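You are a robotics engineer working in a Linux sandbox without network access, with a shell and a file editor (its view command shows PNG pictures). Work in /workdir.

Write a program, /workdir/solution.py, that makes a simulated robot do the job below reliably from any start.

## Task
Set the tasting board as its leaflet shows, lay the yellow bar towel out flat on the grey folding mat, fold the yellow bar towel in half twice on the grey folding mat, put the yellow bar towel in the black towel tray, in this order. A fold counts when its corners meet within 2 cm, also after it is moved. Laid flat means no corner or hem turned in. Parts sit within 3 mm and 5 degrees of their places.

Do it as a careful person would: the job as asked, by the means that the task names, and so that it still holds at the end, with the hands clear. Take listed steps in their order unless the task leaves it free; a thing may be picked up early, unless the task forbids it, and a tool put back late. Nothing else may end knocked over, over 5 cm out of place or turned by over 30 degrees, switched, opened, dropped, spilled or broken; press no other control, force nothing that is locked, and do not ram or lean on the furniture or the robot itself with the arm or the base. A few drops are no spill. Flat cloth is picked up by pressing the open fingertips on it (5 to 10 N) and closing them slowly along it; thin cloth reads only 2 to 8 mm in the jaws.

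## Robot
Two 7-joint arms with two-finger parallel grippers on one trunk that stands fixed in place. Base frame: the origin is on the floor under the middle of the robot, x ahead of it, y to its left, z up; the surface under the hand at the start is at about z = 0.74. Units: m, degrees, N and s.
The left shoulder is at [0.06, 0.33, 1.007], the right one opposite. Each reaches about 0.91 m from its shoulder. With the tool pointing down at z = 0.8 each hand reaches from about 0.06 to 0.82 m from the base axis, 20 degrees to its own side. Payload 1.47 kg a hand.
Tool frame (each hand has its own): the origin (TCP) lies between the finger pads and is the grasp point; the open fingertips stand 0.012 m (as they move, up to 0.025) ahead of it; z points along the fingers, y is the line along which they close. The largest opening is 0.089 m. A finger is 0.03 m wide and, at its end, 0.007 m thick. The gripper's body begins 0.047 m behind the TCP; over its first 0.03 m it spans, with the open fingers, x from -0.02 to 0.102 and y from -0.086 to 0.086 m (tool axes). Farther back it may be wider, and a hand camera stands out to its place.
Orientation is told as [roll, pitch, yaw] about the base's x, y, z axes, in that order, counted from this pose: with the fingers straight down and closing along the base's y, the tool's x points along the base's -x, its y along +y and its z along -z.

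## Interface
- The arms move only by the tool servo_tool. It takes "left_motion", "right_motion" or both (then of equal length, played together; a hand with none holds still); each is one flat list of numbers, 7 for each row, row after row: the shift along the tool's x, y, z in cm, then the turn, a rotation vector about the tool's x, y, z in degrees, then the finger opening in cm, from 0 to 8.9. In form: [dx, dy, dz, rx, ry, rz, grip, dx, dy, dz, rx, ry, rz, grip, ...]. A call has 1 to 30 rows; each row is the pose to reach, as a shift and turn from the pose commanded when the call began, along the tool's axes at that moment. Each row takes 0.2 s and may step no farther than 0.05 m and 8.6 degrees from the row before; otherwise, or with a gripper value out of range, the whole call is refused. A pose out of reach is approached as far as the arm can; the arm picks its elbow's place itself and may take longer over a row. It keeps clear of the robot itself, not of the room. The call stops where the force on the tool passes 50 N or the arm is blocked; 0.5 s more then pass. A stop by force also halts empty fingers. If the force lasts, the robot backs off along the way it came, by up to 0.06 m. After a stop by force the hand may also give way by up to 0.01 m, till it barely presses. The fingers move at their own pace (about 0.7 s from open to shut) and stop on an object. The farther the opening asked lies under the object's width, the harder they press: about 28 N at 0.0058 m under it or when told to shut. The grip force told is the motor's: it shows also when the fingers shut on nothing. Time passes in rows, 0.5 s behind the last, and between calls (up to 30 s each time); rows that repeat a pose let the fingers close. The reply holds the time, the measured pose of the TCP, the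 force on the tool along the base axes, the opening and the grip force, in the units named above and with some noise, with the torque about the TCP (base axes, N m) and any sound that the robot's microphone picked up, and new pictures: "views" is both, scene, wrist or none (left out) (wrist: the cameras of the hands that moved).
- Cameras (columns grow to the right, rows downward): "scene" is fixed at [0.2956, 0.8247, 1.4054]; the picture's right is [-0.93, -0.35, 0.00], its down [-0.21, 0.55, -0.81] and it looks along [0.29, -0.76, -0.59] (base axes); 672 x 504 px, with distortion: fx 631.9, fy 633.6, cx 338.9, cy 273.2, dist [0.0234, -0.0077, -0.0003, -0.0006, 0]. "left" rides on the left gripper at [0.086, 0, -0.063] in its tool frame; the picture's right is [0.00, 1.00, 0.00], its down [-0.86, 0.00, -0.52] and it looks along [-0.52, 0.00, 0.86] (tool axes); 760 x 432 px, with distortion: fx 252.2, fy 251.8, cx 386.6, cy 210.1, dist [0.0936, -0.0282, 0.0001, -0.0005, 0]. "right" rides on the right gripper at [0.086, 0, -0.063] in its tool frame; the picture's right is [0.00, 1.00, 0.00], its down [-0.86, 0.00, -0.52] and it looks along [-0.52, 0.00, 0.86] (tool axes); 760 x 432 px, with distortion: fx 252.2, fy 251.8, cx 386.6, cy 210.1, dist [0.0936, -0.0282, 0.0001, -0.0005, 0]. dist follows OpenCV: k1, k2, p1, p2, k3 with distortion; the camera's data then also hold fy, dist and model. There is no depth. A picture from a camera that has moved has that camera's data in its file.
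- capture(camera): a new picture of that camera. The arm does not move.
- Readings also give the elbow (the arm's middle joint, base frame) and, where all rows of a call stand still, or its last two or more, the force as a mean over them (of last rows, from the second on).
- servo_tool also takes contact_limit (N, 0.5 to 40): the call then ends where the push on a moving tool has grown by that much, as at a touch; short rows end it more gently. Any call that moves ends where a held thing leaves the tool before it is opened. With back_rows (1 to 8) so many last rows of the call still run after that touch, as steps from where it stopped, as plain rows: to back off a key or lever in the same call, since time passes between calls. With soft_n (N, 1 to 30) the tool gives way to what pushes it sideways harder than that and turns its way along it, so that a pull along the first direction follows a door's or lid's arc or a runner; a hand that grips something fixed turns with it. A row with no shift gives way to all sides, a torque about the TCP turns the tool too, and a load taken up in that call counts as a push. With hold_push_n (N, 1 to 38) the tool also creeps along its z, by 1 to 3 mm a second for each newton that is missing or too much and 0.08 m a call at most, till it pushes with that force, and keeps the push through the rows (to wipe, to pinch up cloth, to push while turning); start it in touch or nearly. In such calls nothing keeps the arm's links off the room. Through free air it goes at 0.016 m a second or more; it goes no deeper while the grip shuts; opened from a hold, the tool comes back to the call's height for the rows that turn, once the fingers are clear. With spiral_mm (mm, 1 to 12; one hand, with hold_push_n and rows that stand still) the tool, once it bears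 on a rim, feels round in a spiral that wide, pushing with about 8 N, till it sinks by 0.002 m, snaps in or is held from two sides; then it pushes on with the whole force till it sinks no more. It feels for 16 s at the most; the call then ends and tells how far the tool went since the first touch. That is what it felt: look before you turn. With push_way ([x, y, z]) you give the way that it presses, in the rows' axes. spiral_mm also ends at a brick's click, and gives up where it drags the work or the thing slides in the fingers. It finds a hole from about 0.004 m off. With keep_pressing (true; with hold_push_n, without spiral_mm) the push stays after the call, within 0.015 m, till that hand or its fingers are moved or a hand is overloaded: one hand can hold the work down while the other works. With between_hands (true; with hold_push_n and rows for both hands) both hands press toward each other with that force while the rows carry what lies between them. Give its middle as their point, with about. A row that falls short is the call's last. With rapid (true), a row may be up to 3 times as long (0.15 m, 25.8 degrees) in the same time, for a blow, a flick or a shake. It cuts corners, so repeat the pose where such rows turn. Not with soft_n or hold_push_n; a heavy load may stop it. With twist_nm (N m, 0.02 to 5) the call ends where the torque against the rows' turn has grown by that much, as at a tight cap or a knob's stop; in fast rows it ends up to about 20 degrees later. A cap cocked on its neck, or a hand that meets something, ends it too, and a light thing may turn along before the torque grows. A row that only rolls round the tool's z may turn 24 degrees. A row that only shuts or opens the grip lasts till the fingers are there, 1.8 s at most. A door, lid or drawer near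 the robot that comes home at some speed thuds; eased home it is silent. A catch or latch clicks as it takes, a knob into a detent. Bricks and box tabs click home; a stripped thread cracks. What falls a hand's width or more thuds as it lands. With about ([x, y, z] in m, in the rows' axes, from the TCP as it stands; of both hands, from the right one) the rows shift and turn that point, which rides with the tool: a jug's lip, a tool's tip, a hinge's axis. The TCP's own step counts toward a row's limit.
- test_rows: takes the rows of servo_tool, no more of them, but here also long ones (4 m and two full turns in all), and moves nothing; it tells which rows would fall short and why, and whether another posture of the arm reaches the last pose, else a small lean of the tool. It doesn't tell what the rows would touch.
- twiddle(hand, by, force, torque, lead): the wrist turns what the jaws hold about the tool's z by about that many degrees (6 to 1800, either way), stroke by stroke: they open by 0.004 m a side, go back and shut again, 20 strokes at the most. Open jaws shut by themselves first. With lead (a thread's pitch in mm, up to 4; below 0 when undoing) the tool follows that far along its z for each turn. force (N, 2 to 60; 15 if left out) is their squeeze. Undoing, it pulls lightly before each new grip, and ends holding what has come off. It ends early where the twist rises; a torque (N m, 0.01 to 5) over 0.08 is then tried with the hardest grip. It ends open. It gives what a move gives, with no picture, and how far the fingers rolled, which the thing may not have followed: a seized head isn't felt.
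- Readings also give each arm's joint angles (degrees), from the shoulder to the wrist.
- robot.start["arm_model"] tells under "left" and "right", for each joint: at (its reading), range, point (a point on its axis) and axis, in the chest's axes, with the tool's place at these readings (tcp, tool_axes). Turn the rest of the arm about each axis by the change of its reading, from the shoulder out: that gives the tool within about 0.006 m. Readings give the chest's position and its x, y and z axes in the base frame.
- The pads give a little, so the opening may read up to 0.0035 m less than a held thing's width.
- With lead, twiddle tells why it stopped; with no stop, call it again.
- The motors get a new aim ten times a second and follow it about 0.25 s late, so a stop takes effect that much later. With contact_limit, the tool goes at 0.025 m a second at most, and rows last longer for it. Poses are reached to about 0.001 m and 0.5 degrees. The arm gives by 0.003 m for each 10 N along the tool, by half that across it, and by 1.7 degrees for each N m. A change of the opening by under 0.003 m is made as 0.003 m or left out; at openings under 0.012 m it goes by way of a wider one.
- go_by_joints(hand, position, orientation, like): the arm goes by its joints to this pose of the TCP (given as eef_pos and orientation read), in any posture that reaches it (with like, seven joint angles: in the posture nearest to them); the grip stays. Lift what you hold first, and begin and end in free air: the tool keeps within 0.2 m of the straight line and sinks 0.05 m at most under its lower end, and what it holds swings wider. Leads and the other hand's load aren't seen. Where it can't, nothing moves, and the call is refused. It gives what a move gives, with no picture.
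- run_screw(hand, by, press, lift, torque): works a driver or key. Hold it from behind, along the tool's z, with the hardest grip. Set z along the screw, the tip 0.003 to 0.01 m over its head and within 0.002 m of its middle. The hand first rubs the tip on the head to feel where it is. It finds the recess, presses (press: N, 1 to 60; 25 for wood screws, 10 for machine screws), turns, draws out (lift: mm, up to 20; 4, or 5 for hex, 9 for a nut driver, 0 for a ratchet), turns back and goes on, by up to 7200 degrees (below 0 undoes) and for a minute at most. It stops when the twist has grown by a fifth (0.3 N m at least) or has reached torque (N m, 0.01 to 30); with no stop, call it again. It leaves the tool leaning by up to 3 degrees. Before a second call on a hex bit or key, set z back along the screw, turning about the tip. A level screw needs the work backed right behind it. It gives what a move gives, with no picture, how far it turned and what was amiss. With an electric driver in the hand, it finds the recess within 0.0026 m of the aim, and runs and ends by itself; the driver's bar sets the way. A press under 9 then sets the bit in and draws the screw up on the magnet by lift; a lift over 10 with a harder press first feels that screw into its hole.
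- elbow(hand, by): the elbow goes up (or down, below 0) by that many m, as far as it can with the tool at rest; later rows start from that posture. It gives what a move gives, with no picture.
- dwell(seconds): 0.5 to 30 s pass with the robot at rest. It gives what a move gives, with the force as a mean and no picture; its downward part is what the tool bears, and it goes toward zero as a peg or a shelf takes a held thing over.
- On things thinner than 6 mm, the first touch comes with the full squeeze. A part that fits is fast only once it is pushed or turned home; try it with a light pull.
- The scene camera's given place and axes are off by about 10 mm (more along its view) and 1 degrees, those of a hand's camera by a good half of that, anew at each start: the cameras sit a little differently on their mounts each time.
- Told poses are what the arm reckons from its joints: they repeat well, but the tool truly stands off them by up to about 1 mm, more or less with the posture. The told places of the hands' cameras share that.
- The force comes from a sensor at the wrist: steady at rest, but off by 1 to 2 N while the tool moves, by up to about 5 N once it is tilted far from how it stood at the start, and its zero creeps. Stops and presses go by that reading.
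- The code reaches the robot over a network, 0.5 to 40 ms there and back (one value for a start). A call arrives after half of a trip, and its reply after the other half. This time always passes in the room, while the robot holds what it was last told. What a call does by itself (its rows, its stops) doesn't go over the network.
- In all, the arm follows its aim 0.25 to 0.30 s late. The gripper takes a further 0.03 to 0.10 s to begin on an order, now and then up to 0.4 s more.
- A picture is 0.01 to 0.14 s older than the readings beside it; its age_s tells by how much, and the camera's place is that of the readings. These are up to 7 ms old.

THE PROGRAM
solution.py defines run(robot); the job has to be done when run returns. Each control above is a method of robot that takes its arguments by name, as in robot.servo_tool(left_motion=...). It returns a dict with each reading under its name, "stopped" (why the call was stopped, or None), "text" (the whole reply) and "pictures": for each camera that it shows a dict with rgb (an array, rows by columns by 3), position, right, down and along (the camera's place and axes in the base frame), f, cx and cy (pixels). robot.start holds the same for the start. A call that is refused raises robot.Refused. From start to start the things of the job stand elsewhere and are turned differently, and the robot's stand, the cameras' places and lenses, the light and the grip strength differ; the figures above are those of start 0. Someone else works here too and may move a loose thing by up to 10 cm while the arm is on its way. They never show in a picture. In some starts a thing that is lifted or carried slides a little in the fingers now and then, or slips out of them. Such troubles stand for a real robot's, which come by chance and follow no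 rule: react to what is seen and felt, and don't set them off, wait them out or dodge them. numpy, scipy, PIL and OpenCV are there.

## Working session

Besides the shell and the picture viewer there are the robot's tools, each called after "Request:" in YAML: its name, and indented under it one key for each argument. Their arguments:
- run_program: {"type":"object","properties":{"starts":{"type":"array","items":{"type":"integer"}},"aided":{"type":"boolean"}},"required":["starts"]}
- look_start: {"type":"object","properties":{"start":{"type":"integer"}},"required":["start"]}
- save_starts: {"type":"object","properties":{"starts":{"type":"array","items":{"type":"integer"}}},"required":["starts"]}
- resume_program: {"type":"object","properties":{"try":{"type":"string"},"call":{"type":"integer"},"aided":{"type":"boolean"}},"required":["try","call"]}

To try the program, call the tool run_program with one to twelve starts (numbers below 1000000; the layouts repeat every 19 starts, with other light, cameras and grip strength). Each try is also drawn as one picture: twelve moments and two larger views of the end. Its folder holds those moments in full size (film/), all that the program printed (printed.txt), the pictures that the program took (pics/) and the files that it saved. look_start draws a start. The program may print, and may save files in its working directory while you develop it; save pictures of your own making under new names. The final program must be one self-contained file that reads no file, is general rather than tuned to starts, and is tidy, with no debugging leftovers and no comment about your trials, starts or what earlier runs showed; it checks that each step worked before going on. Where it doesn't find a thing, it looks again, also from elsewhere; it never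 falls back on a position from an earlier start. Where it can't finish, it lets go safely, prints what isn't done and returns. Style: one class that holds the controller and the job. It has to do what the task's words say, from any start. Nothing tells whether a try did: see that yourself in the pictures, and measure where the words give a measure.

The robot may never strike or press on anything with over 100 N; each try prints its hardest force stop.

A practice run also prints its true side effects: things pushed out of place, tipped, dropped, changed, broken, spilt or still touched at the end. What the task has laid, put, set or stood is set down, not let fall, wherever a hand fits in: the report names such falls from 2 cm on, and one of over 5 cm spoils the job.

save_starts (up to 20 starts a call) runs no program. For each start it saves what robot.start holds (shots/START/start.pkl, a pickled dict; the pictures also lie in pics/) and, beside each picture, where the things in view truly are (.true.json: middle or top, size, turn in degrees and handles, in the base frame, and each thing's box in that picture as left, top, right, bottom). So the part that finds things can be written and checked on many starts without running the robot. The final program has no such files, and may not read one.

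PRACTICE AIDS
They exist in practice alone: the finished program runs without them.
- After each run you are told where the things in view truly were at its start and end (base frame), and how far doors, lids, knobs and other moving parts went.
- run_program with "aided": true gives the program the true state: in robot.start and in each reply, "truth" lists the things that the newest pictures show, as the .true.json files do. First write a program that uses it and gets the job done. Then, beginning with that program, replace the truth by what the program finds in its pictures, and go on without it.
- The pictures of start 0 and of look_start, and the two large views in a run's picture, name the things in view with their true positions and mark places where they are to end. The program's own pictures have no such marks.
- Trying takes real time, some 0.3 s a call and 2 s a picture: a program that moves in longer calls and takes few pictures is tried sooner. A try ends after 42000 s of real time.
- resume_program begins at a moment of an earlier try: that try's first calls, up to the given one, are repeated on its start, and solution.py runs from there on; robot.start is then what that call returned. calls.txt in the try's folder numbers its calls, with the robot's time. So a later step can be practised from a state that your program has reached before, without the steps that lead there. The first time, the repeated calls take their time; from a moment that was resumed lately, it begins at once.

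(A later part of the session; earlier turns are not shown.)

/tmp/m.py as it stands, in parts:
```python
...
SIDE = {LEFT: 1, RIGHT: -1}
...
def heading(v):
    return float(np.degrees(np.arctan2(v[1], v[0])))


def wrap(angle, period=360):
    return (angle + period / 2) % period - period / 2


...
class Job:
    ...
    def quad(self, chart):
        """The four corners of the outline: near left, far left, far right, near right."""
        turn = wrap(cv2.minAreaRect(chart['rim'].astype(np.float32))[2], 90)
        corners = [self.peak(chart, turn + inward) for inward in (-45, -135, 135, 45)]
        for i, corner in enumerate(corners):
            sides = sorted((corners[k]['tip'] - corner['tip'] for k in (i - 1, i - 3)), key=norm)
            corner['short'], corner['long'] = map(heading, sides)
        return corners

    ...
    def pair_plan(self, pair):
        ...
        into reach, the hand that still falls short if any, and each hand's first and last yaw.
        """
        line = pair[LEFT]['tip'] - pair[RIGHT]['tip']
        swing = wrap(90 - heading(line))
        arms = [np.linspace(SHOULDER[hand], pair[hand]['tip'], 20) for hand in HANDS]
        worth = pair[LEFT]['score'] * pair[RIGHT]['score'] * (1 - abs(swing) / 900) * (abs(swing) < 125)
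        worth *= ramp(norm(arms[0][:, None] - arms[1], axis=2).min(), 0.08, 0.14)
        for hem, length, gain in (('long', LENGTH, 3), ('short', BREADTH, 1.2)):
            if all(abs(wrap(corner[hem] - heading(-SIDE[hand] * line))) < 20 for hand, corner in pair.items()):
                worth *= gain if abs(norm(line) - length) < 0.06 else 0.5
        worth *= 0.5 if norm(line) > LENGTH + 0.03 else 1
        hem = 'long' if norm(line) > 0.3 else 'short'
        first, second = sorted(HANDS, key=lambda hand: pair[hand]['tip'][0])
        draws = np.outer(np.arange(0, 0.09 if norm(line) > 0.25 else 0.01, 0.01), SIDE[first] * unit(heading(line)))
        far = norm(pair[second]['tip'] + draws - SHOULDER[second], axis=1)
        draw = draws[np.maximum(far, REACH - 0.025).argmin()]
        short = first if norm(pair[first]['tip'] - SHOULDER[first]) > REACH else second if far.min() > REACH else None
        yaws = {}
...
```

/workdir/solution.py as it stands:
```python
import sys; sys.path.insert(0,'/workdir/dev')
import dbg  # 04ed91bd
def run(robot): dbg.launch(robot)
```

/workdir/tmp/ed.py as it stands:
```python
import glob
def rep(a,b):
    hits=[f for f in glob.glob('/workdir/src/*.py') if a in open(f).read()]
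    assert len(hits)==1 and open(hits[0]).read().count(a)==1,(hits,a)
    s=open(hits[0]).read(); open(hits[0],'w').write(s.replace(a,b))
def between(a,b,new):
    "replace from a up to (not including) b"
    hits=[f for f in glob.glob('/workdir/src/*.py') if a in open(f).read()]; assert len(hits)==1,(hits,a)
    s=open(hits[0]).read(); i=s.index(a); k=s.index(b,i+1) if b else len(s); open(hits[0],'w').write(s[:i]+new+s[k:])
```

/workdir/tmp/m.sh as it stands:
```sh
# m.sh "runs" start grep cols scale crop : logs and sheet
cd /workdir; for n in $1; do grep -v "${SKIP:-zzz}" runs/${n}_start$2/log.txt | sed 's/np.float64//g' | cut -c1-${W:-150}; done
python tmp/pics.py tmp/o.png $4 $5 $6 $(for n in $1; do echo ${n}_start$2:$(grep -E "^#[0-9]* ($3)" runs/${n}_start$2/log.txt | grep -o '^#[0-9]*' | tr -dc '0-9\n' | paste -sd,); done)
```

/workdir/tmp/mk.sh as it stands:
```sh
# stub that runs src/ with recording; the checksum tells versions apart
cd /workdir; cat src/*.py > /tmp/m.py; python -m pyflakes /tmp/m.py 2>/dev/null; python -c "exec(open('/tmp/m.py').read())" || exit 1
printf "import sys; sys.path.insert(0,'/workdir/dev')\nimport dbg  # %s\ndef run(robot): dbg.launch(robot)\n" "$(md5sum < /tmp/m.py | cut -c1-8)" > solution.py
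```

View /workdir/tmp/o.png

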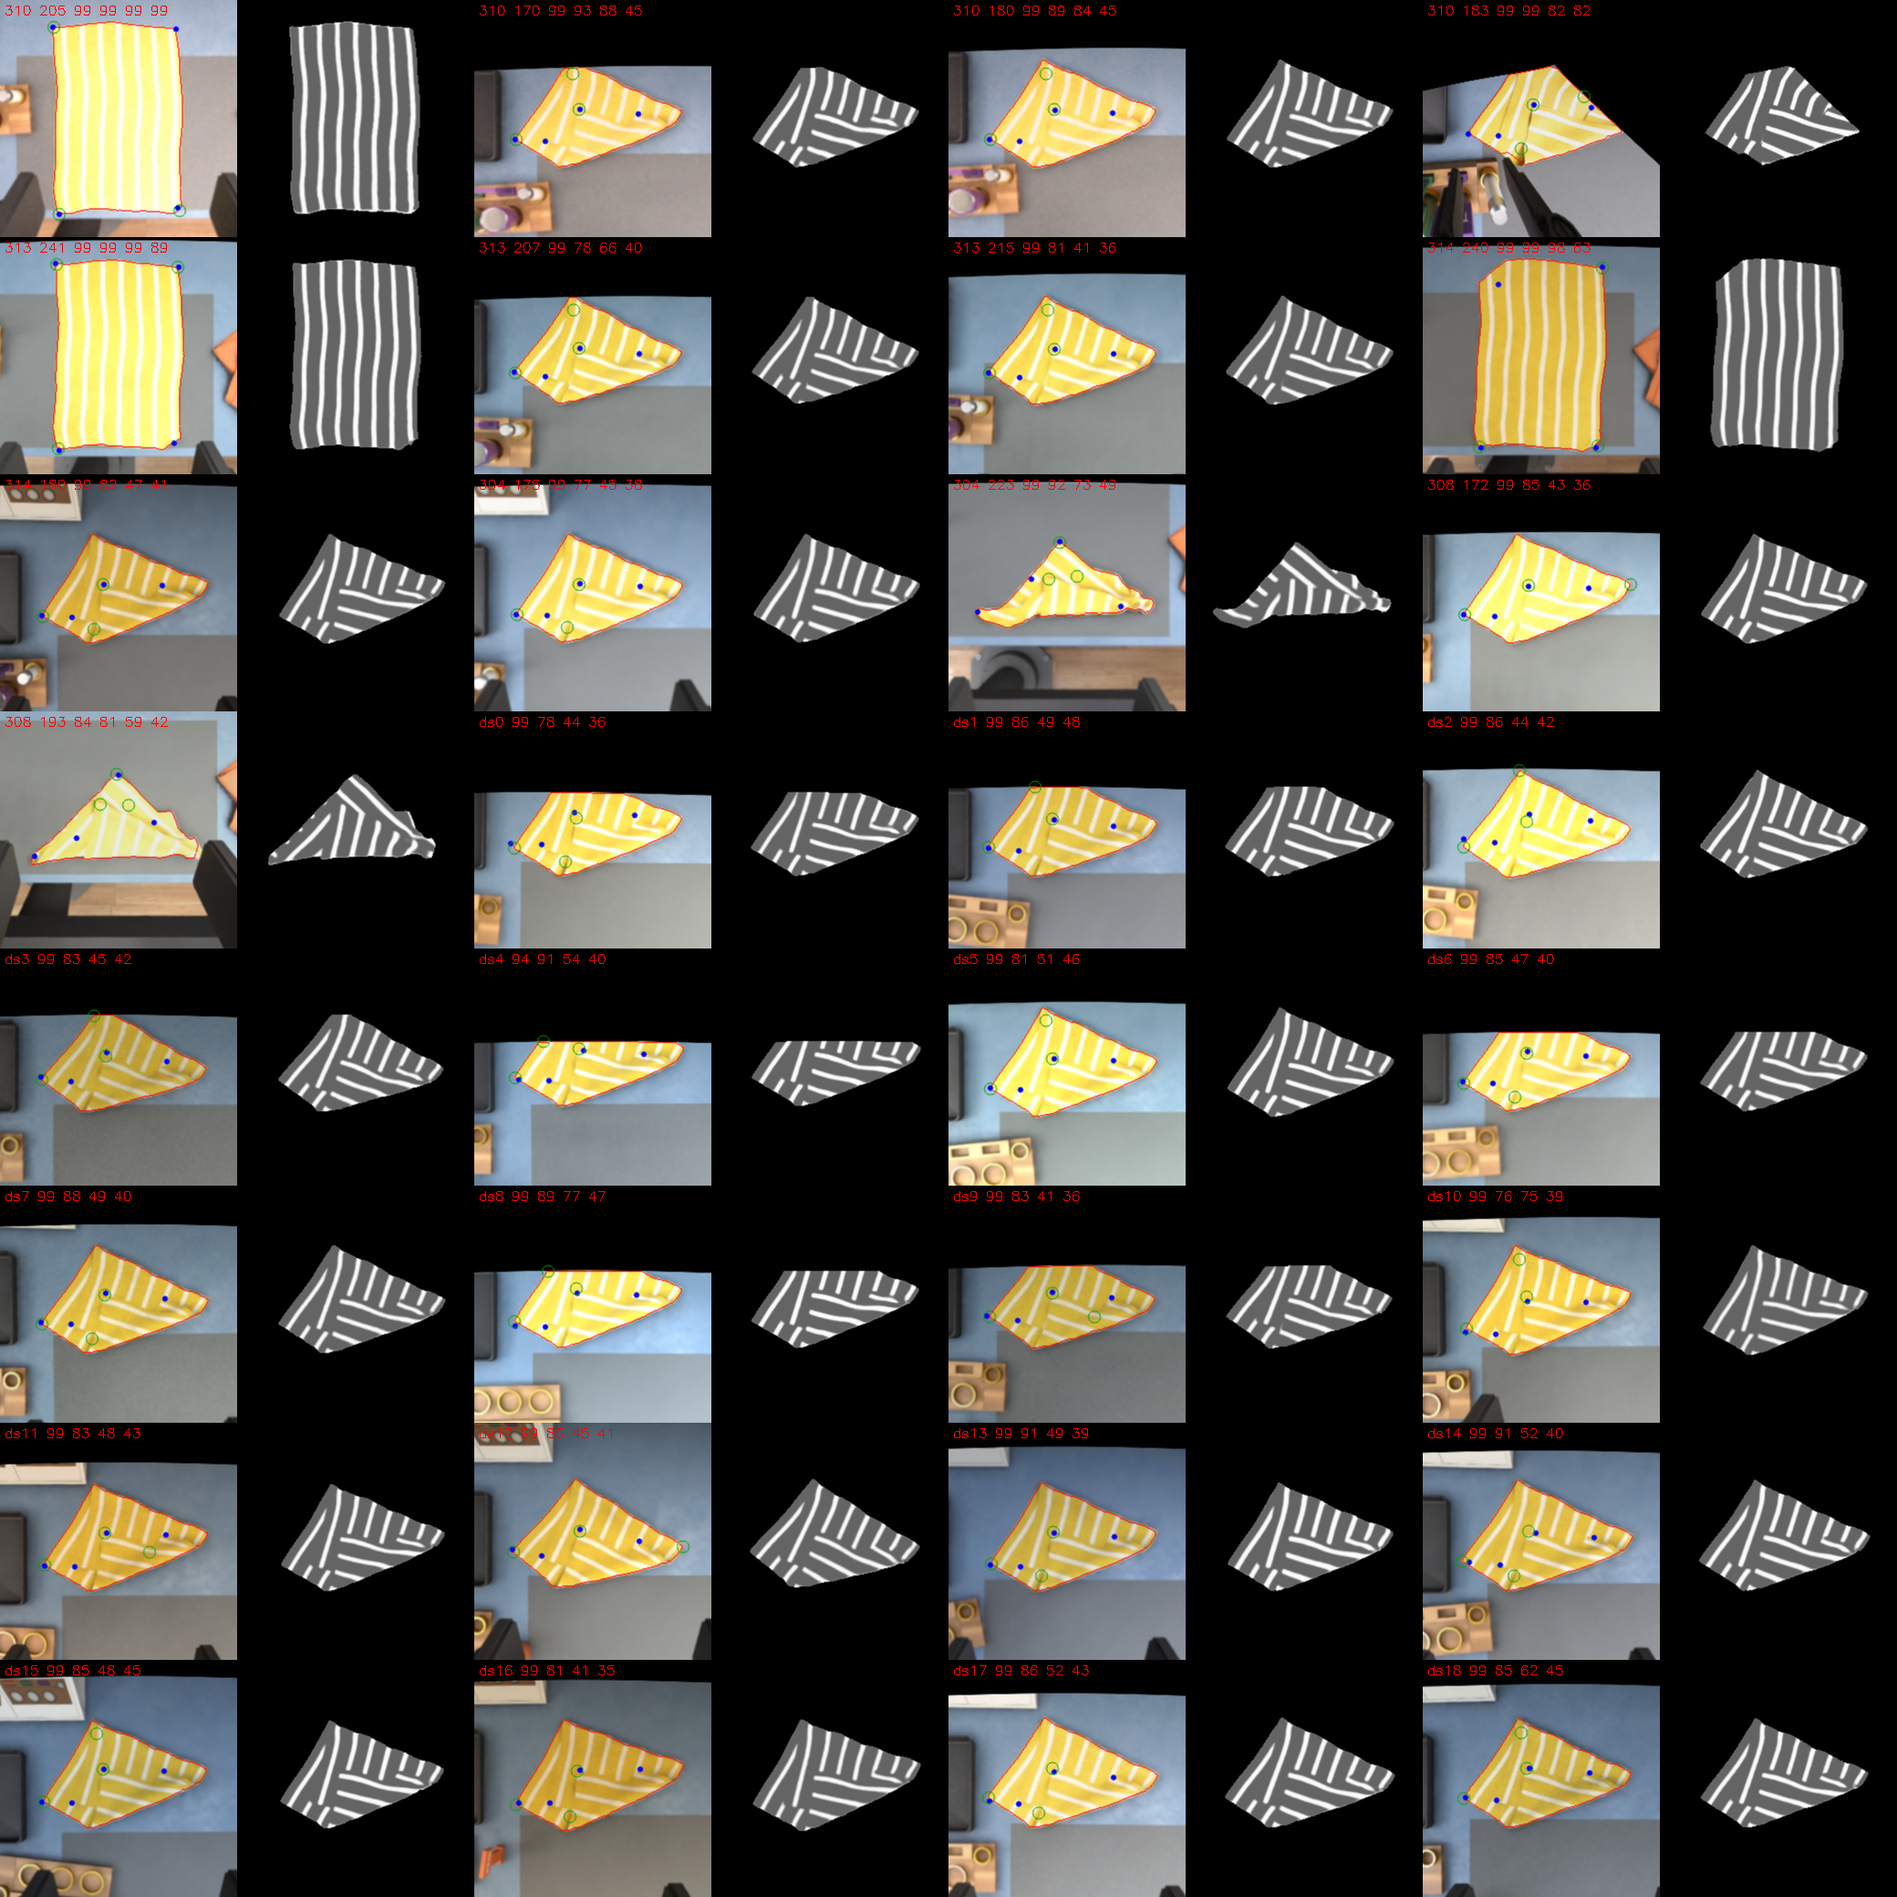

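```bash
cd /workdir/tmp; cat > e4.py <<'E'
from ed import *
rep("""            if all(abs(wrap(corner[hem] - heading(-SIDE[hand] * line))) < 20 for hand, corner in pair.items()):
""","""            if all(corner['score'] > 0.4 and abs(wrap(corner[hem] - heading(-SIDE[hand] * line))) < 20
                   for hand, corner in pair.items()):
""")
rep("""            corner['short'], corner['long'] = map(heading, sides)
""","""            corner.update(short=heading(sides[0]), long=heading(sides[1]), score=max(corner['score'], 0.6))
""")
E
python e4.py; cd ..; sh tmp/mk.sh
```

```text
(no output)
```

Request:
run_program:
  starts: [304,308,310,313,300,314]
  aided: true

```text
start 304: the program crashed; ended at 270 s after 175 calls; force stops 0; side effects: none; picture: runs/042_start304/film.png
truly, at the start (base frame, m): tasting board middle [0.52, 0.165, 0.752], turned -94.0 degrees; orange tasting cup middle [0.397, 0.114, 0.766], turned 87.0 degrees; orange name sign middle [0.336, 0.132, 0.78], turned -95.0 degrees; green tasting cup middle [0.402, 0.278, 0.766], turned 32.0 degrees; green name sign middle [0.297, 0.345, 0.78], turned 101.0 degrees; purple tasting cup middle [0.405, 0.195, 0.766], turned 90.0 degrees; purple name sign middle [0.54, 0.342, 0.78], turned 102.0 degrees; cocoa shaker middle [0.329, 0.018, 0.769], turned 163.0 degrees; yellow bar towel middle [0.714, -0.174, 0.745], its own corners [[0.669, 0.013, 0.741], [0.736, -0.127, 0.743], [0.731, -0.258, 0.744], [0.666, -0.054, 0.742]], 44% lying open; grey folding mat top [0.47, -0.25, 0.74], turned 90.0 degrees; black towel tray inside top [0.72, 0.205, 0.744], turned 90.0 degrees; black towel tray middle [0.72, 0.205, 0.752], turned -90.0 degrees
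truly, at the end (base frame, m): tasting board middle [0.52, 0.164, 0.752], turned -94.0 degrees; orange tasting cup middle [0.508, 0.254, 0.778], turned 43.0 degrees; orange name sign middle [0.564, 0.249, 0.789], turned -94.0 degrees; green tasting cup middle [0.503, 0.188, 0.778], turned -22.0 degrees; green name sign middle [0.559, 0.184, 0.789], turned 86.0 degrees; purple tasting cup middle [0.499, 0.122, 0.778], turned 15.0 degrees; purple name sign middle [0.553, 0.118, 0.789], turned 85.0 degrees; cocoa shaker middle [0.539, 0.057, 0.781], turned 119.0 degrees; yellow bar towel middle [0.714, -0.174, 0.745], its own corners [[0.669, 0.013, 0.741], [0.736, -0.127, 0.743], [0.731, -0.258, 0.744], [0.666, -0.054, 0.742]], 44% lying open; grey folding mat top [0.47, -0.25, 0.74], turned 90.0 degrees; black towel tray inside top [0.72, 0.205, 0.744], turned 90.0 degrees; short post middle [0.575, 0.675, 0.779], turned 90.0 degrees
Traceback (most recent call last):
  File "solution.py", line 3, in run
    def run(robot): dbg.launch(robot)
                    ~~~~~~~~~~^^^^^^^
  File "/workdir/dev/dbg.py", line 35, in launch
    else: j.run()
          ~~~~~^^
  File "main.py", line 1510, in run
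    self.do_towel()
    ~~~~~~~~~~~~~^^
  File "main.py", line 1494, in do_towel
    chart = self.lay_out()
  File "main.py", line 1394, in lay_out
    self.open_further(chart, 0.8 * ramp(turn, 3, 8))
    ~~~~~~~~~~~~~~~~~^^^^^^^^^^^^^^^^^^^^^^^^^^^^^^^
  File "main.py", line 1362, in open_further
    corners = self.likely_corners(chart)
  File "main.py", line 1040, in likely_corners
    known = any(norm(peak['tip'] - tip) < 0.045 for tip in self.laid_corners)
                                                           ^^^^^^^^^^^^^^^^^
AttributeError: 'Job' object has no attribute 'laid_corners'. Did you mean: 'take_corner'?

start 308: the program crashed; ended at 268 s after 164 calls; force stops 0; side effects: none; picture: runs/042_start308/film.png
truly, at the start (base frame, m): tasting board middle [0.545, 0.254, 0.752], turned -91.0 degrees; orange tasting cup middle [0.428, 0.137, 0.766], turned 104.0 degrees; orange name sign middle [0.338, 0.277, 0.78], turned -70.0 degrees; green tasting cup middle [0.415, 0.376, 0.766], turned -69.0 degrees; green name sign middle [0.43, 0.064, 0.78], turned -18.0 degrees; purple tasting cup middle [0.448, 0.215, 0.766], turned 86.0 degrees; purple name sign middle [0.389, 0.292, 0.78], turned 67.0 degrees; cocoa shaker middle [0.351, 0.099, 0.769], turned -8.0 degrees; yellow bar towel middle [0.739, -0.107, 0.744], its own corners [[0.697, 0.081, 0.741], [0.76, -0.061, 0.743], [0.753, -0.193, 0.744], [0.694, 0.014, 0.742]], 44% lying open; grey folding mat top [0.47, -0.2, 0.74], turned 90.0 degrees; black towel tray inside top [0.72, 0.255, 0.744], turned 90.0 degrees; black towel tray middle [0.72, 0.255, 0.752], turned -90.0 degrees
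truly, at the end (base frame, m): tasting board middle [0.545, 0.254, 0.752], turned -91.0 degrees; orange tasting cup middle [0.528, 0.342, 0.778], turned -107.0 degrees; orange name sign middle [0.582, 0.342, 0.789], turned 89.0 degrees; green tasting cup middle [0.527, 0.276, 0.778], turned -170.0 degrees; green name sign middle [0.581, 0.275, 0.789], turned -91.0 degrees; purple tasting cup middle [0.527, 0.21, 0.778], turned 15.0 degrees; purple name sign middle [0.581, 0.209, 0.789], turned -91.0 degrees; cocoa shaker middle [0.572, 0.148, 0.781], turned -58.0 degrees; yellow bar towel middle [0.739, -0.107, 0.744], its own corners [[0.697, 0.081, 0.741], [0.76, -0.061, 0.743], [0.753, -0.193, 0.744], [0.694, 0.014, 0.742]], 44% lying open; grey folding mat top [0.47, -0.2, 0.74], turned 90.0 degrees; black towel tray inside top [0.72, 0.255, 0.744], turned 90.0 degrees
Traceback (most recent call last):
  File "solution.py", line 3, in run
    def run(robot): dbg.launch(robot)
                    ~~~~~~~~~~^^^^^^^
  File "/workdir/dev/dbg.py", line 35, in launch
    else: j.run()
          ~~~~~^^
  File "main.py", line 1510, in run
    self.do_towel()
    ~~~~~~~~~~~~~^^
  File "main.py", line 1494, in do_towel
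    chart = self.lay_out()
  File "main.py", line 1394, in lay_out
    self.open_further(chart, 0.8 * ramp(turn, 3, 8))
    ~~~~~~~~~~~~~~~~~^^^^^^^^^^^^^^^^^^^^^^^^^^^^^^^
  File "main.py", line 1362, in open_further
    corners = self.likely_corners(chart)
  File "main.py", line 1040, in likely_corners
    known = any(norm(peak['tip'] - tip) < 0.045 for tip in self.laid_corners)
                                                           ^^^^^^^^^^^^^^^^^
AttributeError: 'Job' object has no attribute 'laid_corners'. Did you mean: 'take_corner'?

start 310: the program crashed; ended at 267 s after 172 calls; force stops 0; side effects: none; picture: runs/042_start310/film.png
truly, at the start (base frame, m): tasting board middle [0.515, 0.138, 0.752], turned -86.0 degrees; orange tasting cup middle [0.405, 0.16, 0.766], turned 90.0 degrees; orange name sign middle [0.317, 0.201, 0.78], turned 88.0 degrees; green tasting cup middle [0.399, 0.271, 0.766], turned 36.0 degrees; green name sign middle [0.315, 0.119, 0.78], turned -28.0 degrees; purple tasting cup middle [0.337, 0.366, 0.766], turned 32.0 degrees; purple name sign middle [0.382, 0.072, 0.78], turned 135.0 degrees; cocoa shaker middle [0.328, 0.055, 0.769], turned 174.0 degrees; yellow bar towel middle [0.711, -0.095, 0.744], its own corners [[0.67, 0.093, 0.741], [0.736, -0.049, 0.743], [0.727, -0.177, 0.743], [0.666, 0.026, 0.742]], 44% lying open; grey folding mat top [0.47, -0.2, 0.74], turned 90.0 degrees; black towel tray inside top [0.72, 0.255, 0.744], turned 90.0 degrees; black towel tray middle [0.72, 0.255, 0.752], turned -90.0 degrees
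truly, at the end (base frame, m): tasting board middle [0.515, 0.138, 0.752], turned -86.0 degrees; orange tasting cup middle [0.491, 0.225, 0.778], turned 34.0 degrees; orange name sign middle [0.546, 0.23, 0.789], turned 94.0 degrees; green tasting cup middle [0.495, 0.16, 0.778], turned -40.0 degrees; green name sign middle [0.55, 0.163, 0.789], turned -86.0 degrees; purple tasting cup middle [0.5, 0.093, 0.778], turned -63.0 degrees; purple name sign middle [0.555, 0.097, 0.789], turned 94.0 degrees; cocoa shaker middle [0.55, 0.036, 0.781], turned 138.0 degrees; yellow bar towel middle [0.711, -0.095, 0.744], its own corners [[0.67, 0.093, 0.741], [0.736, -0.049, 0.743], [0.727, -0.177, 0.743], [0.666, 0.026, 0.742]], 44% lying open; grey folding mat top [0.47, -0.2, 0.74], turned 90.0 degrees; black towel tray inside top [0.72, 0.255, 0.744], turned 90.0 degrees
Traceback (most recent call last):
  File "solution.py", line 3, in run
    def run(robot): dbg.launch(robot)
                    ~~~~~~~~~~^^^^^^^
  File "/workdir/dev/dbg.py", line 35, in launch
    else: j.run()
          ~~~~~^^
  File "main.py", line 1510, in run
    self.do_towel()
    ~~~~~~~~~~~~~^^
  File "main.py", line 1494, in do_towel
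    chart = self.lay_out()
  File "main.py", line 1394, in lay_out
    self.open_further(chart, 0.8 * ramp(turn, 3, 8))
    ~~~~~~~~~~~~~~~~~^^^^^^^^^^^^^^^^^^^^^^^^^^^^^^^
  File "main.py", line 1362, in open_further
    corners = self.likely_corners(chart)
  File "main.py", line 1040, in likely_corners
    known = any(norm(peak['tip'] - tip) < 0.045 for tip in self.laid_corners)
                                                           ^^^^^^^^^^^^^^^^^
AttributeError: 'Job' object has no attribute 'laid_corners'. Did you mean: 'take_corner'?

start 313: the program crashed; ended at 339 s after 202 calls; force stops 0; side effects: none; picture: runs/042_start313/film.png
truly, at the start (base frame, m): tasting board middle [0.518, 0.248, 0.752], turned -92.0 degrees; orange tasting cup middle [0.353, 0.201, 0.766], turned -138.0 degrees; orange name sign middle [0.346, 0.299, 0.78], turned -169.0 degrees; green tasting cup middle [0.313, 0.466, 0.766], turned -25.0 degrees; green name sign middle [0.413, 0.378, 0.78], turned 6.0 degrees; purple tasting cup middle [0.333, 0.362, 0.766], turned 90.0 degrees; purple name sign middle [0.432, 0.468, 0.78], turned -89.0 degrees; cocoa shaker middle [0.423, 0.198, 0.769], turned 157.0 degrees; yellow bar towel middle [0.701, -0.027, 0.744], its own corners [[0.671, 0.163, 0.741], [0.722, 0.019, 0.743], [0.711, -0.111, 0.744], [0.661, 0.096, 0.742]], 44% lying open; grey folding mat top [0.47, -0.1, 0.74], turned 90.0 degrees; black towel tray inside top [0.72, 0.355, 0.744], turned 90.0 degrees; black towel tray middle [0.72, 0.355, 0.752], turned -90.0 degrees; short post middle [0.575, 0.825, 0.779], turned 90.0 degrees; valve rod middle [0.65, 0.8, 0.781], turned -90.0 degrees
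truly, at the end (base frame, m): tasting board middle [0.518, 0.248, 0.752], turned -92.0 degrees; orange tasting cup middle [0.502, 0.337, 0.778], turned 20.0 degrees; orange name sign middle [0.557, 0.336, 0.789], turned -92.0 degrees; green tasting cup middle [0.5, 0.272, 0.778], turned -146.0 degrees; green name sign middle [0.555, 0.27, 0.789], turned -92.0 degrees; purple tasting cup middle [0.498, 0.206, 0.778], turned -13.0 degrees; purple name sign middle [0.553, 0.203, 0.789], turned -92.0 degrees; cocoa shaker middle [0.542, 0.142, 0.781], turned 85.0 degrees; yellow bar towel middle [0.701, -0.027, 0.744], its own corners [[0.671, 0.163, 0.741], [0.722, 0.019, 0.743], [0.711, -0.111, 0.744], [0.661, 0.096, 0.742]], 44% lying open; grey folding mat top [0.47, -0.1, 0.74], turned 90.0 degrees; black towel tray inside top [0.72, 0.355, 0.744], turned 90.0 degrees
Traceback (most recent call last):
  File "solution.py", line 3, in run
    def run(robot): dbg.launch(robot)
                    ~~~~~~~~~~^^^^^^^
  File "/workdir/dev/dbg.py", line 35, in launch
    else: j.run()
          ~~~~~^^
  File "main.py", line 1510, in run
    self.do_towel()
    ~~~~~~~~~~~~~^^
  File "main.py", line 1494, in do_towel
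    chart = self.lay_out()
  File "main.py", line 1394, in lay_out
    self.open_further(chart, 0.8 * ramp(turn, 3, 8))
    ~~~~~~~~~~~~~~~~~^^^^^^^^^^^^^^^^^^^^^^^^^^^^^^^
  File "main.py", line 1362, in open_further
    corners = self.likely_corners(chart)
  File "main.py", line 1040, in likely_corners
    known = any(norm(peak['tip'] - tip) < 0.045 for tip in self.laid_corners)
                                                           ^^^^^^^^^^^^^^^^^
AttributeError: 'Job' object has no attribute 'laid_corners'. Did you mean: 'take_corner'?

start 300: the program crashed; ended at 889 s after 474 calls; force stops 0; side effects: none; picture: runs/042_start300/film.png
truly, at the start (base frame, m): tasting board middle [0.427, 0.113, 0.752], turned 83.0 degrees; orange tasting cup middle [0.428, 0.308, 0.766], turned -7.0 degrees; orange name sign middle [0.235, 0.349, 0.78], turned -15.0 degrees; green tasting cup middle [0.411, 0.382, 0.766], turned -86.0 degrees; green name sign middle [0.223, 0.194, 0.78], turned -130.0 degrees; purple tasting cup middle [0.265, 0.286, 0.766], turned 77.0 degrees; purple name sign middle [0.267, 0.117, 0.78], turned 54.0 degrees; cocoa shaker middle [0.35, 0.406, 0.769], turned -18.0 degrees; yellow bar towel middle [0.656, -0.05, 0.744], its own corners [[0.609, 0.137, 0.741], [0.68, 0.0, 0.743], [0.676, -0.131, 0.743], [0.607, 0.07, 0.742]], 44% lying open; grey folding mat top [0.37, -0.15, 0.74], turned 90.0 degrees; black towel tray inside top [0.62, 0.305, 0.744], turned 90.0 degrees; black towel tray middle [0.62, 0.305, 0.752], turned -90.0 degrees
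truly, at the end (base frame, m): tasting board middle [0.324, -0.011, 0.752], turned -93.0 degrees; orange tasting cup middle [0.311, 0.078, 0.778], turned 117.0 degrees; orange name sign middle [0.366, 0.074, 0.789], turned 87.0 degrees; green tasting cup middle [0.307, 0.011, 0.778], turned -8.0 degrees; green name sign middle [0.362, 0.009, 0.789], turned -94.0 degrees; purple tasting cup middle [0.303, -0.054, 0.778], turned 85.0 degrees; purple name sign middle [0.358, -0.057, 0.789], turned 86.0 degrees; cocoa shaker middle [0.345, -0.119, 0.781], turned 62.0 degrees; yellow bar towel middle [0.674, -0.153, 0.745], its own corners [[0.514, -0.071, 0.742], [0.657, -0.099, 0.743], [0.745, -0.198, 0.743], [0.557, -0.099, 0.743]], 42% lying open; grey folding mat top [0.37, -0.15, 0.74], turned 90.0 degrees; black towel tray inside top [0.653, 0.305, 0.744], turned 100.0 degrees
Traceback (most recent call last):
  File "solution.py", line 3, in run
    def run(robot): dbg.launch(robot)
                    ~~~~~~~~~~^^^^^^^
  File "/workdir/dev/dbg.py", line 35, in launch
    else: j.run()
          ~~~~~^^
  File "main.py", line 1510, in run
    self.do_towel()
    ~~~~~~~~~~~~~^^
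  File "main.py", line 1494, in do_towel
    chart = self.lay_out()
  File "main.py", line 1394, in lay_out
    self.open_further(chart, 0.8 * ramp(turn, 3, 8))
    ~~~~~~~~~~~~~~~~~^^^^^^^^^^^^^^^^^^^^^^^^^^^^^^^
  File "main.py", line 1362, in open_further
    corners = self.likely_corners(chart)
  File "main.py", line 1040, in likely_corners
    known = any(norm(peak['tip'] - tip) < 0.045 for tip in self.laid_corners)
                                                           ^^^^^^^^^^^^^^^^^
AttributeError: 'Job' object has no attribute 'laid_corners'. Did you mean: 'take_corner'?

start 314: the program crashed; ended at 268 s after 166 calls; force stops 0; side effects: none; picture: runs/042_start314/film.png
truly, at the start (base frame, m): tasting board middle [0.486, 0.294, 0.752], turned -89.0 degrees; orange tasting cup middle [0.341, 0.262, 0.766], turned 4.0 degrees; orange name sign middle [0.287, 0.499, 0.78], turned -151.0 degrees; green tasting cup middle [0.387, 0.455, 0.766], turned 87.0 degrees; green name sign middle [0.279, 0.342, 0.78], turned -30.0 degrees; purple tasting cup middle [0.381, 0.349, 0.766], turned 175.0 degrees; purple name sign middle [0.312, 0.405, 0.78], turned -96.0 degrees; cocoa shaker middle [0.355, 0.18, 0.769], turned -150.0 degrees; yellow bar towel middle [0.679, -0.006, 0.745], its own corners [[0.632, 0.18, 0.741], [0.7, 0.043, 0.743], [0.699, -0.085, 0.743], [0.629, 0.113, 0.742]], 43% lying open; grey folding mat top [0.42, -0.1, 0.74], turned 90.0 degrees; black towel tray inside top [0.67, 0.355, 0.744], turned 90.0 degrees; black towel tray middle [0.67, 0.355, 0.752], turned -90.0 degrees
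truly, at the end (base frame, m): tasting board middle [0.486, 0.294, 0.752], turned -89.0 degrees; orange tasting cup middle [0.466, 0.382, 0.778], turned 109.0 degrees; orange name sign middle [0.521, 0.383, 0.789], turned -89.0 degrees; green tasting cup middle [0.467, 0.316, 0.778], turned -22.0 degrees; green name sign middle [0.522, 0.317, 0.789], turned -89.0 degrees; purple tasting cup middle [0.468, 0.25, 0.778], turned 91.0 degrees; purple name sign middle [0.523, 0.251, 0.789], turned 91.0 degrees; cocoa shaker middle [0.515, 0.189, 0.781], turned 152.0 degrees; yellow bar towel middle [0.679, -0.006, 0.745], its own corners [[0.632, 0.18, 0.741], [0.7, 0.043, 0.743], [0.699, -0.085, 0.743], [0.629, 0.113, 0.742]], 43% lying open; grey folding mat top [0.42, -0.1, 0.74], turned 90.0 degrees; black towel tray inside top [0.67, 0.355, 0.744], turned 90.0 degrees
Traceback (most recent call last):
  File "solution.py", line 3, in run
    def run(robot): dbg.launch(robot)
                    ~~~~~~~~~~^^^^^^^
  File "/workdir/dev/dbg.py", line 35, in launch
    else: j.run()
          ~~~~~^^
  File "main.py", line 1510, in run
    self.do_towel()
    ~~~~~~~~~~~~~^^
  File "main.py", line 1494, in do_towel
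    chart = self.lay_out()
  File "main.py", line 1394, in lay_out
    self.open_further(chart, 0.8 * ramp(turn, 3, 8))
    ~~~~~~~~~~~~~~~~~^^^^^^^^^^^^^^^^^^^^^^^^^^^^^^^
  File "main.py", line 1362, in open_further
    corners = self.likely_corners(chart)
  File "main.py", line 1040, in likely_corners
    known = any(norm(peak['tip'] - tip) < 0.045 for tip in self.laid_corners)
                                                           ^^^^^^^^^^^^^^^^^
AttributeError: 'Job' object has no attribute 'laid_corners'. Did you mean: 'take_corner'?
```

```bash
cd /workdir; grep -n "self.held = None" src/*.py | head -3; sed -e 's/np.float64//g; s/array//g; s/\([0-9]\.[0-9][0-9][0-9]\)[0-9]*/\1/g; s/  */ /g' runs/042_start300/log.txt | grep -v "look" | cut -c1-190 | head -130
```

```text
src/20_arms.py:13:        self.held = None
src/40_board.py:241:        self.held = None
src/40_board.py:314:            self.held = None
 t41 calibrate 0.97 [ -6.58 0.556 -10.042 2.949 -2.238 7.803]
#18 test left hand would fall short: row 13 (row 13: the arm would meet the robot's body; short by 0.028 m and 0.0 degrees; another posture of the arm reaches the last pose)
#19 test left hand would fall short: row 13, 16, 17, 18, 19 (row 13: the arm would meet the robot's body; short by 0.004 m and 92.0 degrees; another posture of the arm reaches the last pose)
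 t50 take orange sign 0.884 [-0.236 -0.297]
 t55 take orange sign 0.911 [-0.035 -0.006]
#36 test left hand would fall short: row 16, 17 (row 16: the arm would meet the robot's body; short by 0.018 m and 0.0 degrees; another posture of the arm reaches the last pose)
#37 test left hand would fall short: row 13 (row 13: joint 1, 4 at its end (1 is at the shoulder); short by 0.021 m and 0.0 degrees; another posture of the arm reaches the last pose)
 t80 take orange sign 0.867 [-0.314 -0.533]
 t84 take orange sign 0.912 [0.106 0.068]
#56 !! ["left hand out of reach, approached as far as the arm can: row 12 (row 12: the arm would meet the robot's body; short by 0.003 m and 7.0 degrees)"]
 t127 fallen orange sign 0.842 [0.234 0.349 0.74 ] [0.003 0.002 1. ]
 t127 grip 0.008 0.014 purple cup [ 0.234 0.349 0.822 164.919 -0.157 -0.088]
 t137 aside orange sign 0.029 [ 0.349 -0.16 0.822 150. 0.025 -0.014]
 t151 take orange sign 0.869 [0.285 0.18 ]
 t155 take orange sign 0.871 [-0.024 -0.072]
 t164 held orange sign 0.902 [-0.996 -0.372 0.141]
 t168 gap orange sign 0.055 [0.0, 0.1, 0.4]
 t174 set orange sign 0.817 [-0.313 -0.95 ]
 t178 take green sign 0.887 [-0.263 -0.149]
 t182 take green sign 0.759 [ 0.327 -0.162]
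 t193 held green sign 0.656 [-1.375 -0.708 0.044]
 t197 gap green sign -0.041 [0.2, -0.7, 0.1]
 t202 set green sign 0.606 [-0.34 0.188]
 t205 take purple sign 0.865 [-0.01 0.474]
 t209 take purple sign 0.884 [ 0.034 -0.049]
 t229 search purple sign 0.835 [0.325 0.177 0.748] [-0.048 0.997 -0.068]
 t247 fallen purple sign 0.683 [0.324 0.177 0.748] [-0.038 0.998 -0.059]
#132 test left hand would fall short: row 13, 14, 15, 16, 17, 18 (row 13: joint 2, 7 at its end (1 is at the shoulder); short by 0.001 m and 42.0 degrees; another posture of the arm reaches 
#133 test left hand would fall short: row 13, 14, 15, 16, 17, 18 (row 13: joint 2, 7 at its end (1 is at the shoulder); short by 0.001 m and 39.0 degrees; another posture of the arm reaches 
 t247 grip 0.036 0.012 green sign [ 0.325 0.185 0.765 92.03 -2.308 -0.082]
 t257 aside purple sign -93.45 [ 0.349 -0.16 0.765 -30. 2.988 -1.725]
 t288 fallen purple sign 0.676 [ 0.342 -0.157 0.749] [ 0.857 -0.507 -0.091]
#149 test left hand would fall short: row 26 (row 26: the arm is stretched; short by 0.025 m and 5.0 degrees; no clear posture reaches the last pose from here; it does with the tool turned b
 t288 grip 0.05 0.089 board [ 0.399 -0.192 0.759 148.961 2.352 3.909]
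 t302 aside purple sign 95.245 [ 0.349 -0.16 0.771 150. 4.542 -2.622]
 t318 search purple sign 0.866 [ 0.356 -0.203 0.746] [ 0.997 0.028 -0.069]
 t339 fallen purple sign 0.705 [ 0.357 -0.203 0.749] [ 0.995 0.031 -0.096]
#170 test left hand would fall short: row 13, 14, 15, 16 (row 13: joint 7 at its end (1 is at the shoulder); short by 0.0 m and 117.0 degrees; another posture of the arm reaches the last pos
#171 test left hand would fall short: row 13, 14, 15, 16 (row 13: joint 7 at its end (1 is at the shoulder); short by 0.0 m and 115.0 degrees; another posture of the arm reaches the last pos
#172 test left hand would fall short: row 13, 14, 15, 16 (row 13: joint 7 at its end (1 is at the shoulder); short by 0.001 m and 109.0 degrees; another posture of the arm reaches the last p
#173 test left hand would fall short: row 13, 14, 15, 16 (row 13: joint 7 at its end (1 is at the shoulder); short by 0.001 m and 105.0 degrees; another posture of the arm reaches the last p
 t339 grip 0.05 0.121 board [ 0.424 -0.2 0.759 1.862 0.03 -0.922]
 t348 aside purple sign -95.594 [ 0.349 -0.16 0.768 -30. 4.845 -2.797]
 t377 fallen purple sign 0.706 [ 0.29 -0.126 0.749] [ 0.863 -0.496 -0.094]
 t377 grip 0.05 0.08 board [ 0.356 -0.165 0.763 150.575 -19.956 15.44 ]
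 t392 aside purple sign 70.243 [ 0.349 -0.16 0.815 150. 60.832 -35.121]
 t407 take purple sign 0.829 [-2.144 0.273]
 t411 take purple sign 0.849 [0.048 0.059]
 t420 held purple sign 0.767 [-0.197 -0.256 0.314]
 t424 gap purple sign -0.013 [0.0, 0.2, 0.4]
 t429 set purple sign 0.557 [ 0.402 -0.264]
 t433 take orange cup 0.767 [-0.19 -1.153]
 t436 take orange cup 0.746 [0.262 0.159]
 t444 held orange cup 0.688 [-0.706 -0.268 0.32 ]
 t448 gap orange cup -0.124 [0.4, 0.0, -0.1]
 t453 set orange cup 0.713 [-0.223 -0.183]
 t458 take green cup 0.684 [-0.186 -0.826]
 t461 take green cup 0.726 [0.059 0.03 ]
 t470 held green cup 0.794 [-0.418 -0.158 0.043]
 t474 gap green cup 0.056 [0.0, 0.2, 0.0]
 t479 set green cup 0.692 [-0.007 -0.065]
 t484 take purple cup 0.68 [-0.454 -1.339]
 t487 take purple cup 0.709 [0.271 0.125]
 t507 search purple cup 0.669 [0.27 0.309 0.759] [0.255 0.92 0.299]
 t523 fallen purple cup 0.646 [0.27 0.307 0.759] [0.253 0.94 0.229]
#278 test left hand would fall short: row 25, 26, 27, 28, 29 (row 25: joint 2, 7 at its end (1 is at the shoulder); short by 0.002 m and 31.0 degrees; another posture of the arm reaches the 
 t523 grip 0.05 0.053 shaker [ 0.278 0.337 0.773 74.946 0. 0. ]
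 t532 aside purple cup -76.766 [ 0.349 -0.16 0.773 -30. -11.461 6.617]
 t564 fallen purple cup 0.626 [ 0.312 -0.141 0.757] [ 0.813 -0.531 0.237]
 t564 grip 0.05 0.081 board [ 0.346 -0.163 0.776 146.847 -20.93 13.672]
 t577 aside purple cup 51.11 [ 0.349 -0.16 0.785 150. 44.263 -25.555]
 t591 take purple cup 0.687 [-0.894 0.799]
 t594 take purple cup 0.737 [-0.015 -0.061]
 t602 held purple cup 0.77 [-0.889 -0.261 0.354]
 t606 gap purple cup -0.053 [0.1, 0.4, -0.3]
 t612 set purple cup 0.711 [ 0.202 -0.129]
 t616 take shaker 0.884 [-0.451 -0.508]
 t619 take shaker 0.91 [ 0.104 -0.008]
 t629 held shaker 0.836 [-1.474 -0.249 0.144]
 t634 gap shaker -0.14 [0.2, 0.3, 0.2]
 t639 set shaker 0.671 [ 0.008 -0.133]
 t652 search orange cup 0.717 [0.434 0.018 0.749] [-0.018 0.109 0.994]
#346 test left hand would fall short: row 25, 26, 27, 28 (row 25: joint 7 at its end (1 is at the shoulder); short by 0.003 m and 77.0 degrees; another posture of the arm reaches the last po
 t659 take orange sign 0.852 [ 0.204 -0.665]
 t663 take orange sign 0.761 [0.023 0.144]
 t674 held orange sign 0.434 [0.015 0.586 0.154]
 t688 search green sign 0.683 [ 0.368 -0.031 0.754] [0.043 0.052 0.998]
 t700 held orange sign 0.751 [-0.665 -1.231 0.32 ]
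 t703 gap orange sign 8.832 [0.1, 0.3, -0.2]
 t704 held orange sign 0.612 [-0.188 0.344 0.093]
 t709 gap orange sign -0.366 [0.2, 0.3, 0.5]
 t714 set orange sign 0.593 [-0.34 -1.072]
 t729 fallen green sign 0.53 [ 0.361 -0.03 0.756] [ 0.124 -0.012 0.992]
 t729 grip 0.008 0.012 green cup [ 0.371 -0.031 0.837 83.321 -7.098 0.664]
 t739 aside green sign 0.154 [ 0.399 -0.22 0.823 150. 0.134 -0.077]
 t753 take green sign 0.873 [0.594 0.934]
 t757 take green sign 0.791 [ 0.033 -0.125]
 t766 held green sign 0.604 [-0.525 -0.538 0.29 ]
 t770 gap green sign -0.092 [0.2, 0.4, 0.7]
 t775 set green sign 0.598 [-0.092 -0.02 ]
 t778 take purple cup 0.682 [-2.558 -0.741]
 t780 take purple cup 0.681 [ 0.067 -0.17 ]
 t787 held purple cup 0.702 [-0.517 -0.354 0.1 ]
 t791 gap purple cup -0.001 [0.2, 0.3, -0.1]
 t796 set purple cup 0.674 [-0.469 -0.371]
 t882 calibrate 0.851 [ 5.683 -6.992 -8.578 1.587 9.257 -0.906]
 t889 flat? blunt [ 2.081 0.277 2.081 124.183] misfit [ -56.447 -129.555 -20.29 -275.277 12.404]
Traceback (most recent call last):
 File "/workdir/dev/dbg.py", line 35, in launch
 else: j.run()
 ~~~~~^^
 File "main.py", line 1510, in run
 self.do_towel()
 ~~~~~~~~~~~~~^^
 File "main.py", line 1494, in do_towel
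 chart = self.lay_out()
 File "main.py", line 1394, in lay_out
 self.open_further(chart, 0.8 * ramp(turn, 3, 8))
 ~~~~~~~~~~~~~~~~~^^^^^^^^^^^^^^^^^^^^^^^^^^^^^^^
 File "main.py", line 1362, in open_further
 corners = self.likely_corners(chart)
 File "main.py", line 1040, in likely_corners
 known = any(norm(peak['tip'] - tip) < 0.045 for tip in self.laid_corners)
 ^^^^^^^^^^^^^^^^^
AttributeError: 'Job' object has no attribute 'laid_corners'. Did you mean: 'take_corner'?
```

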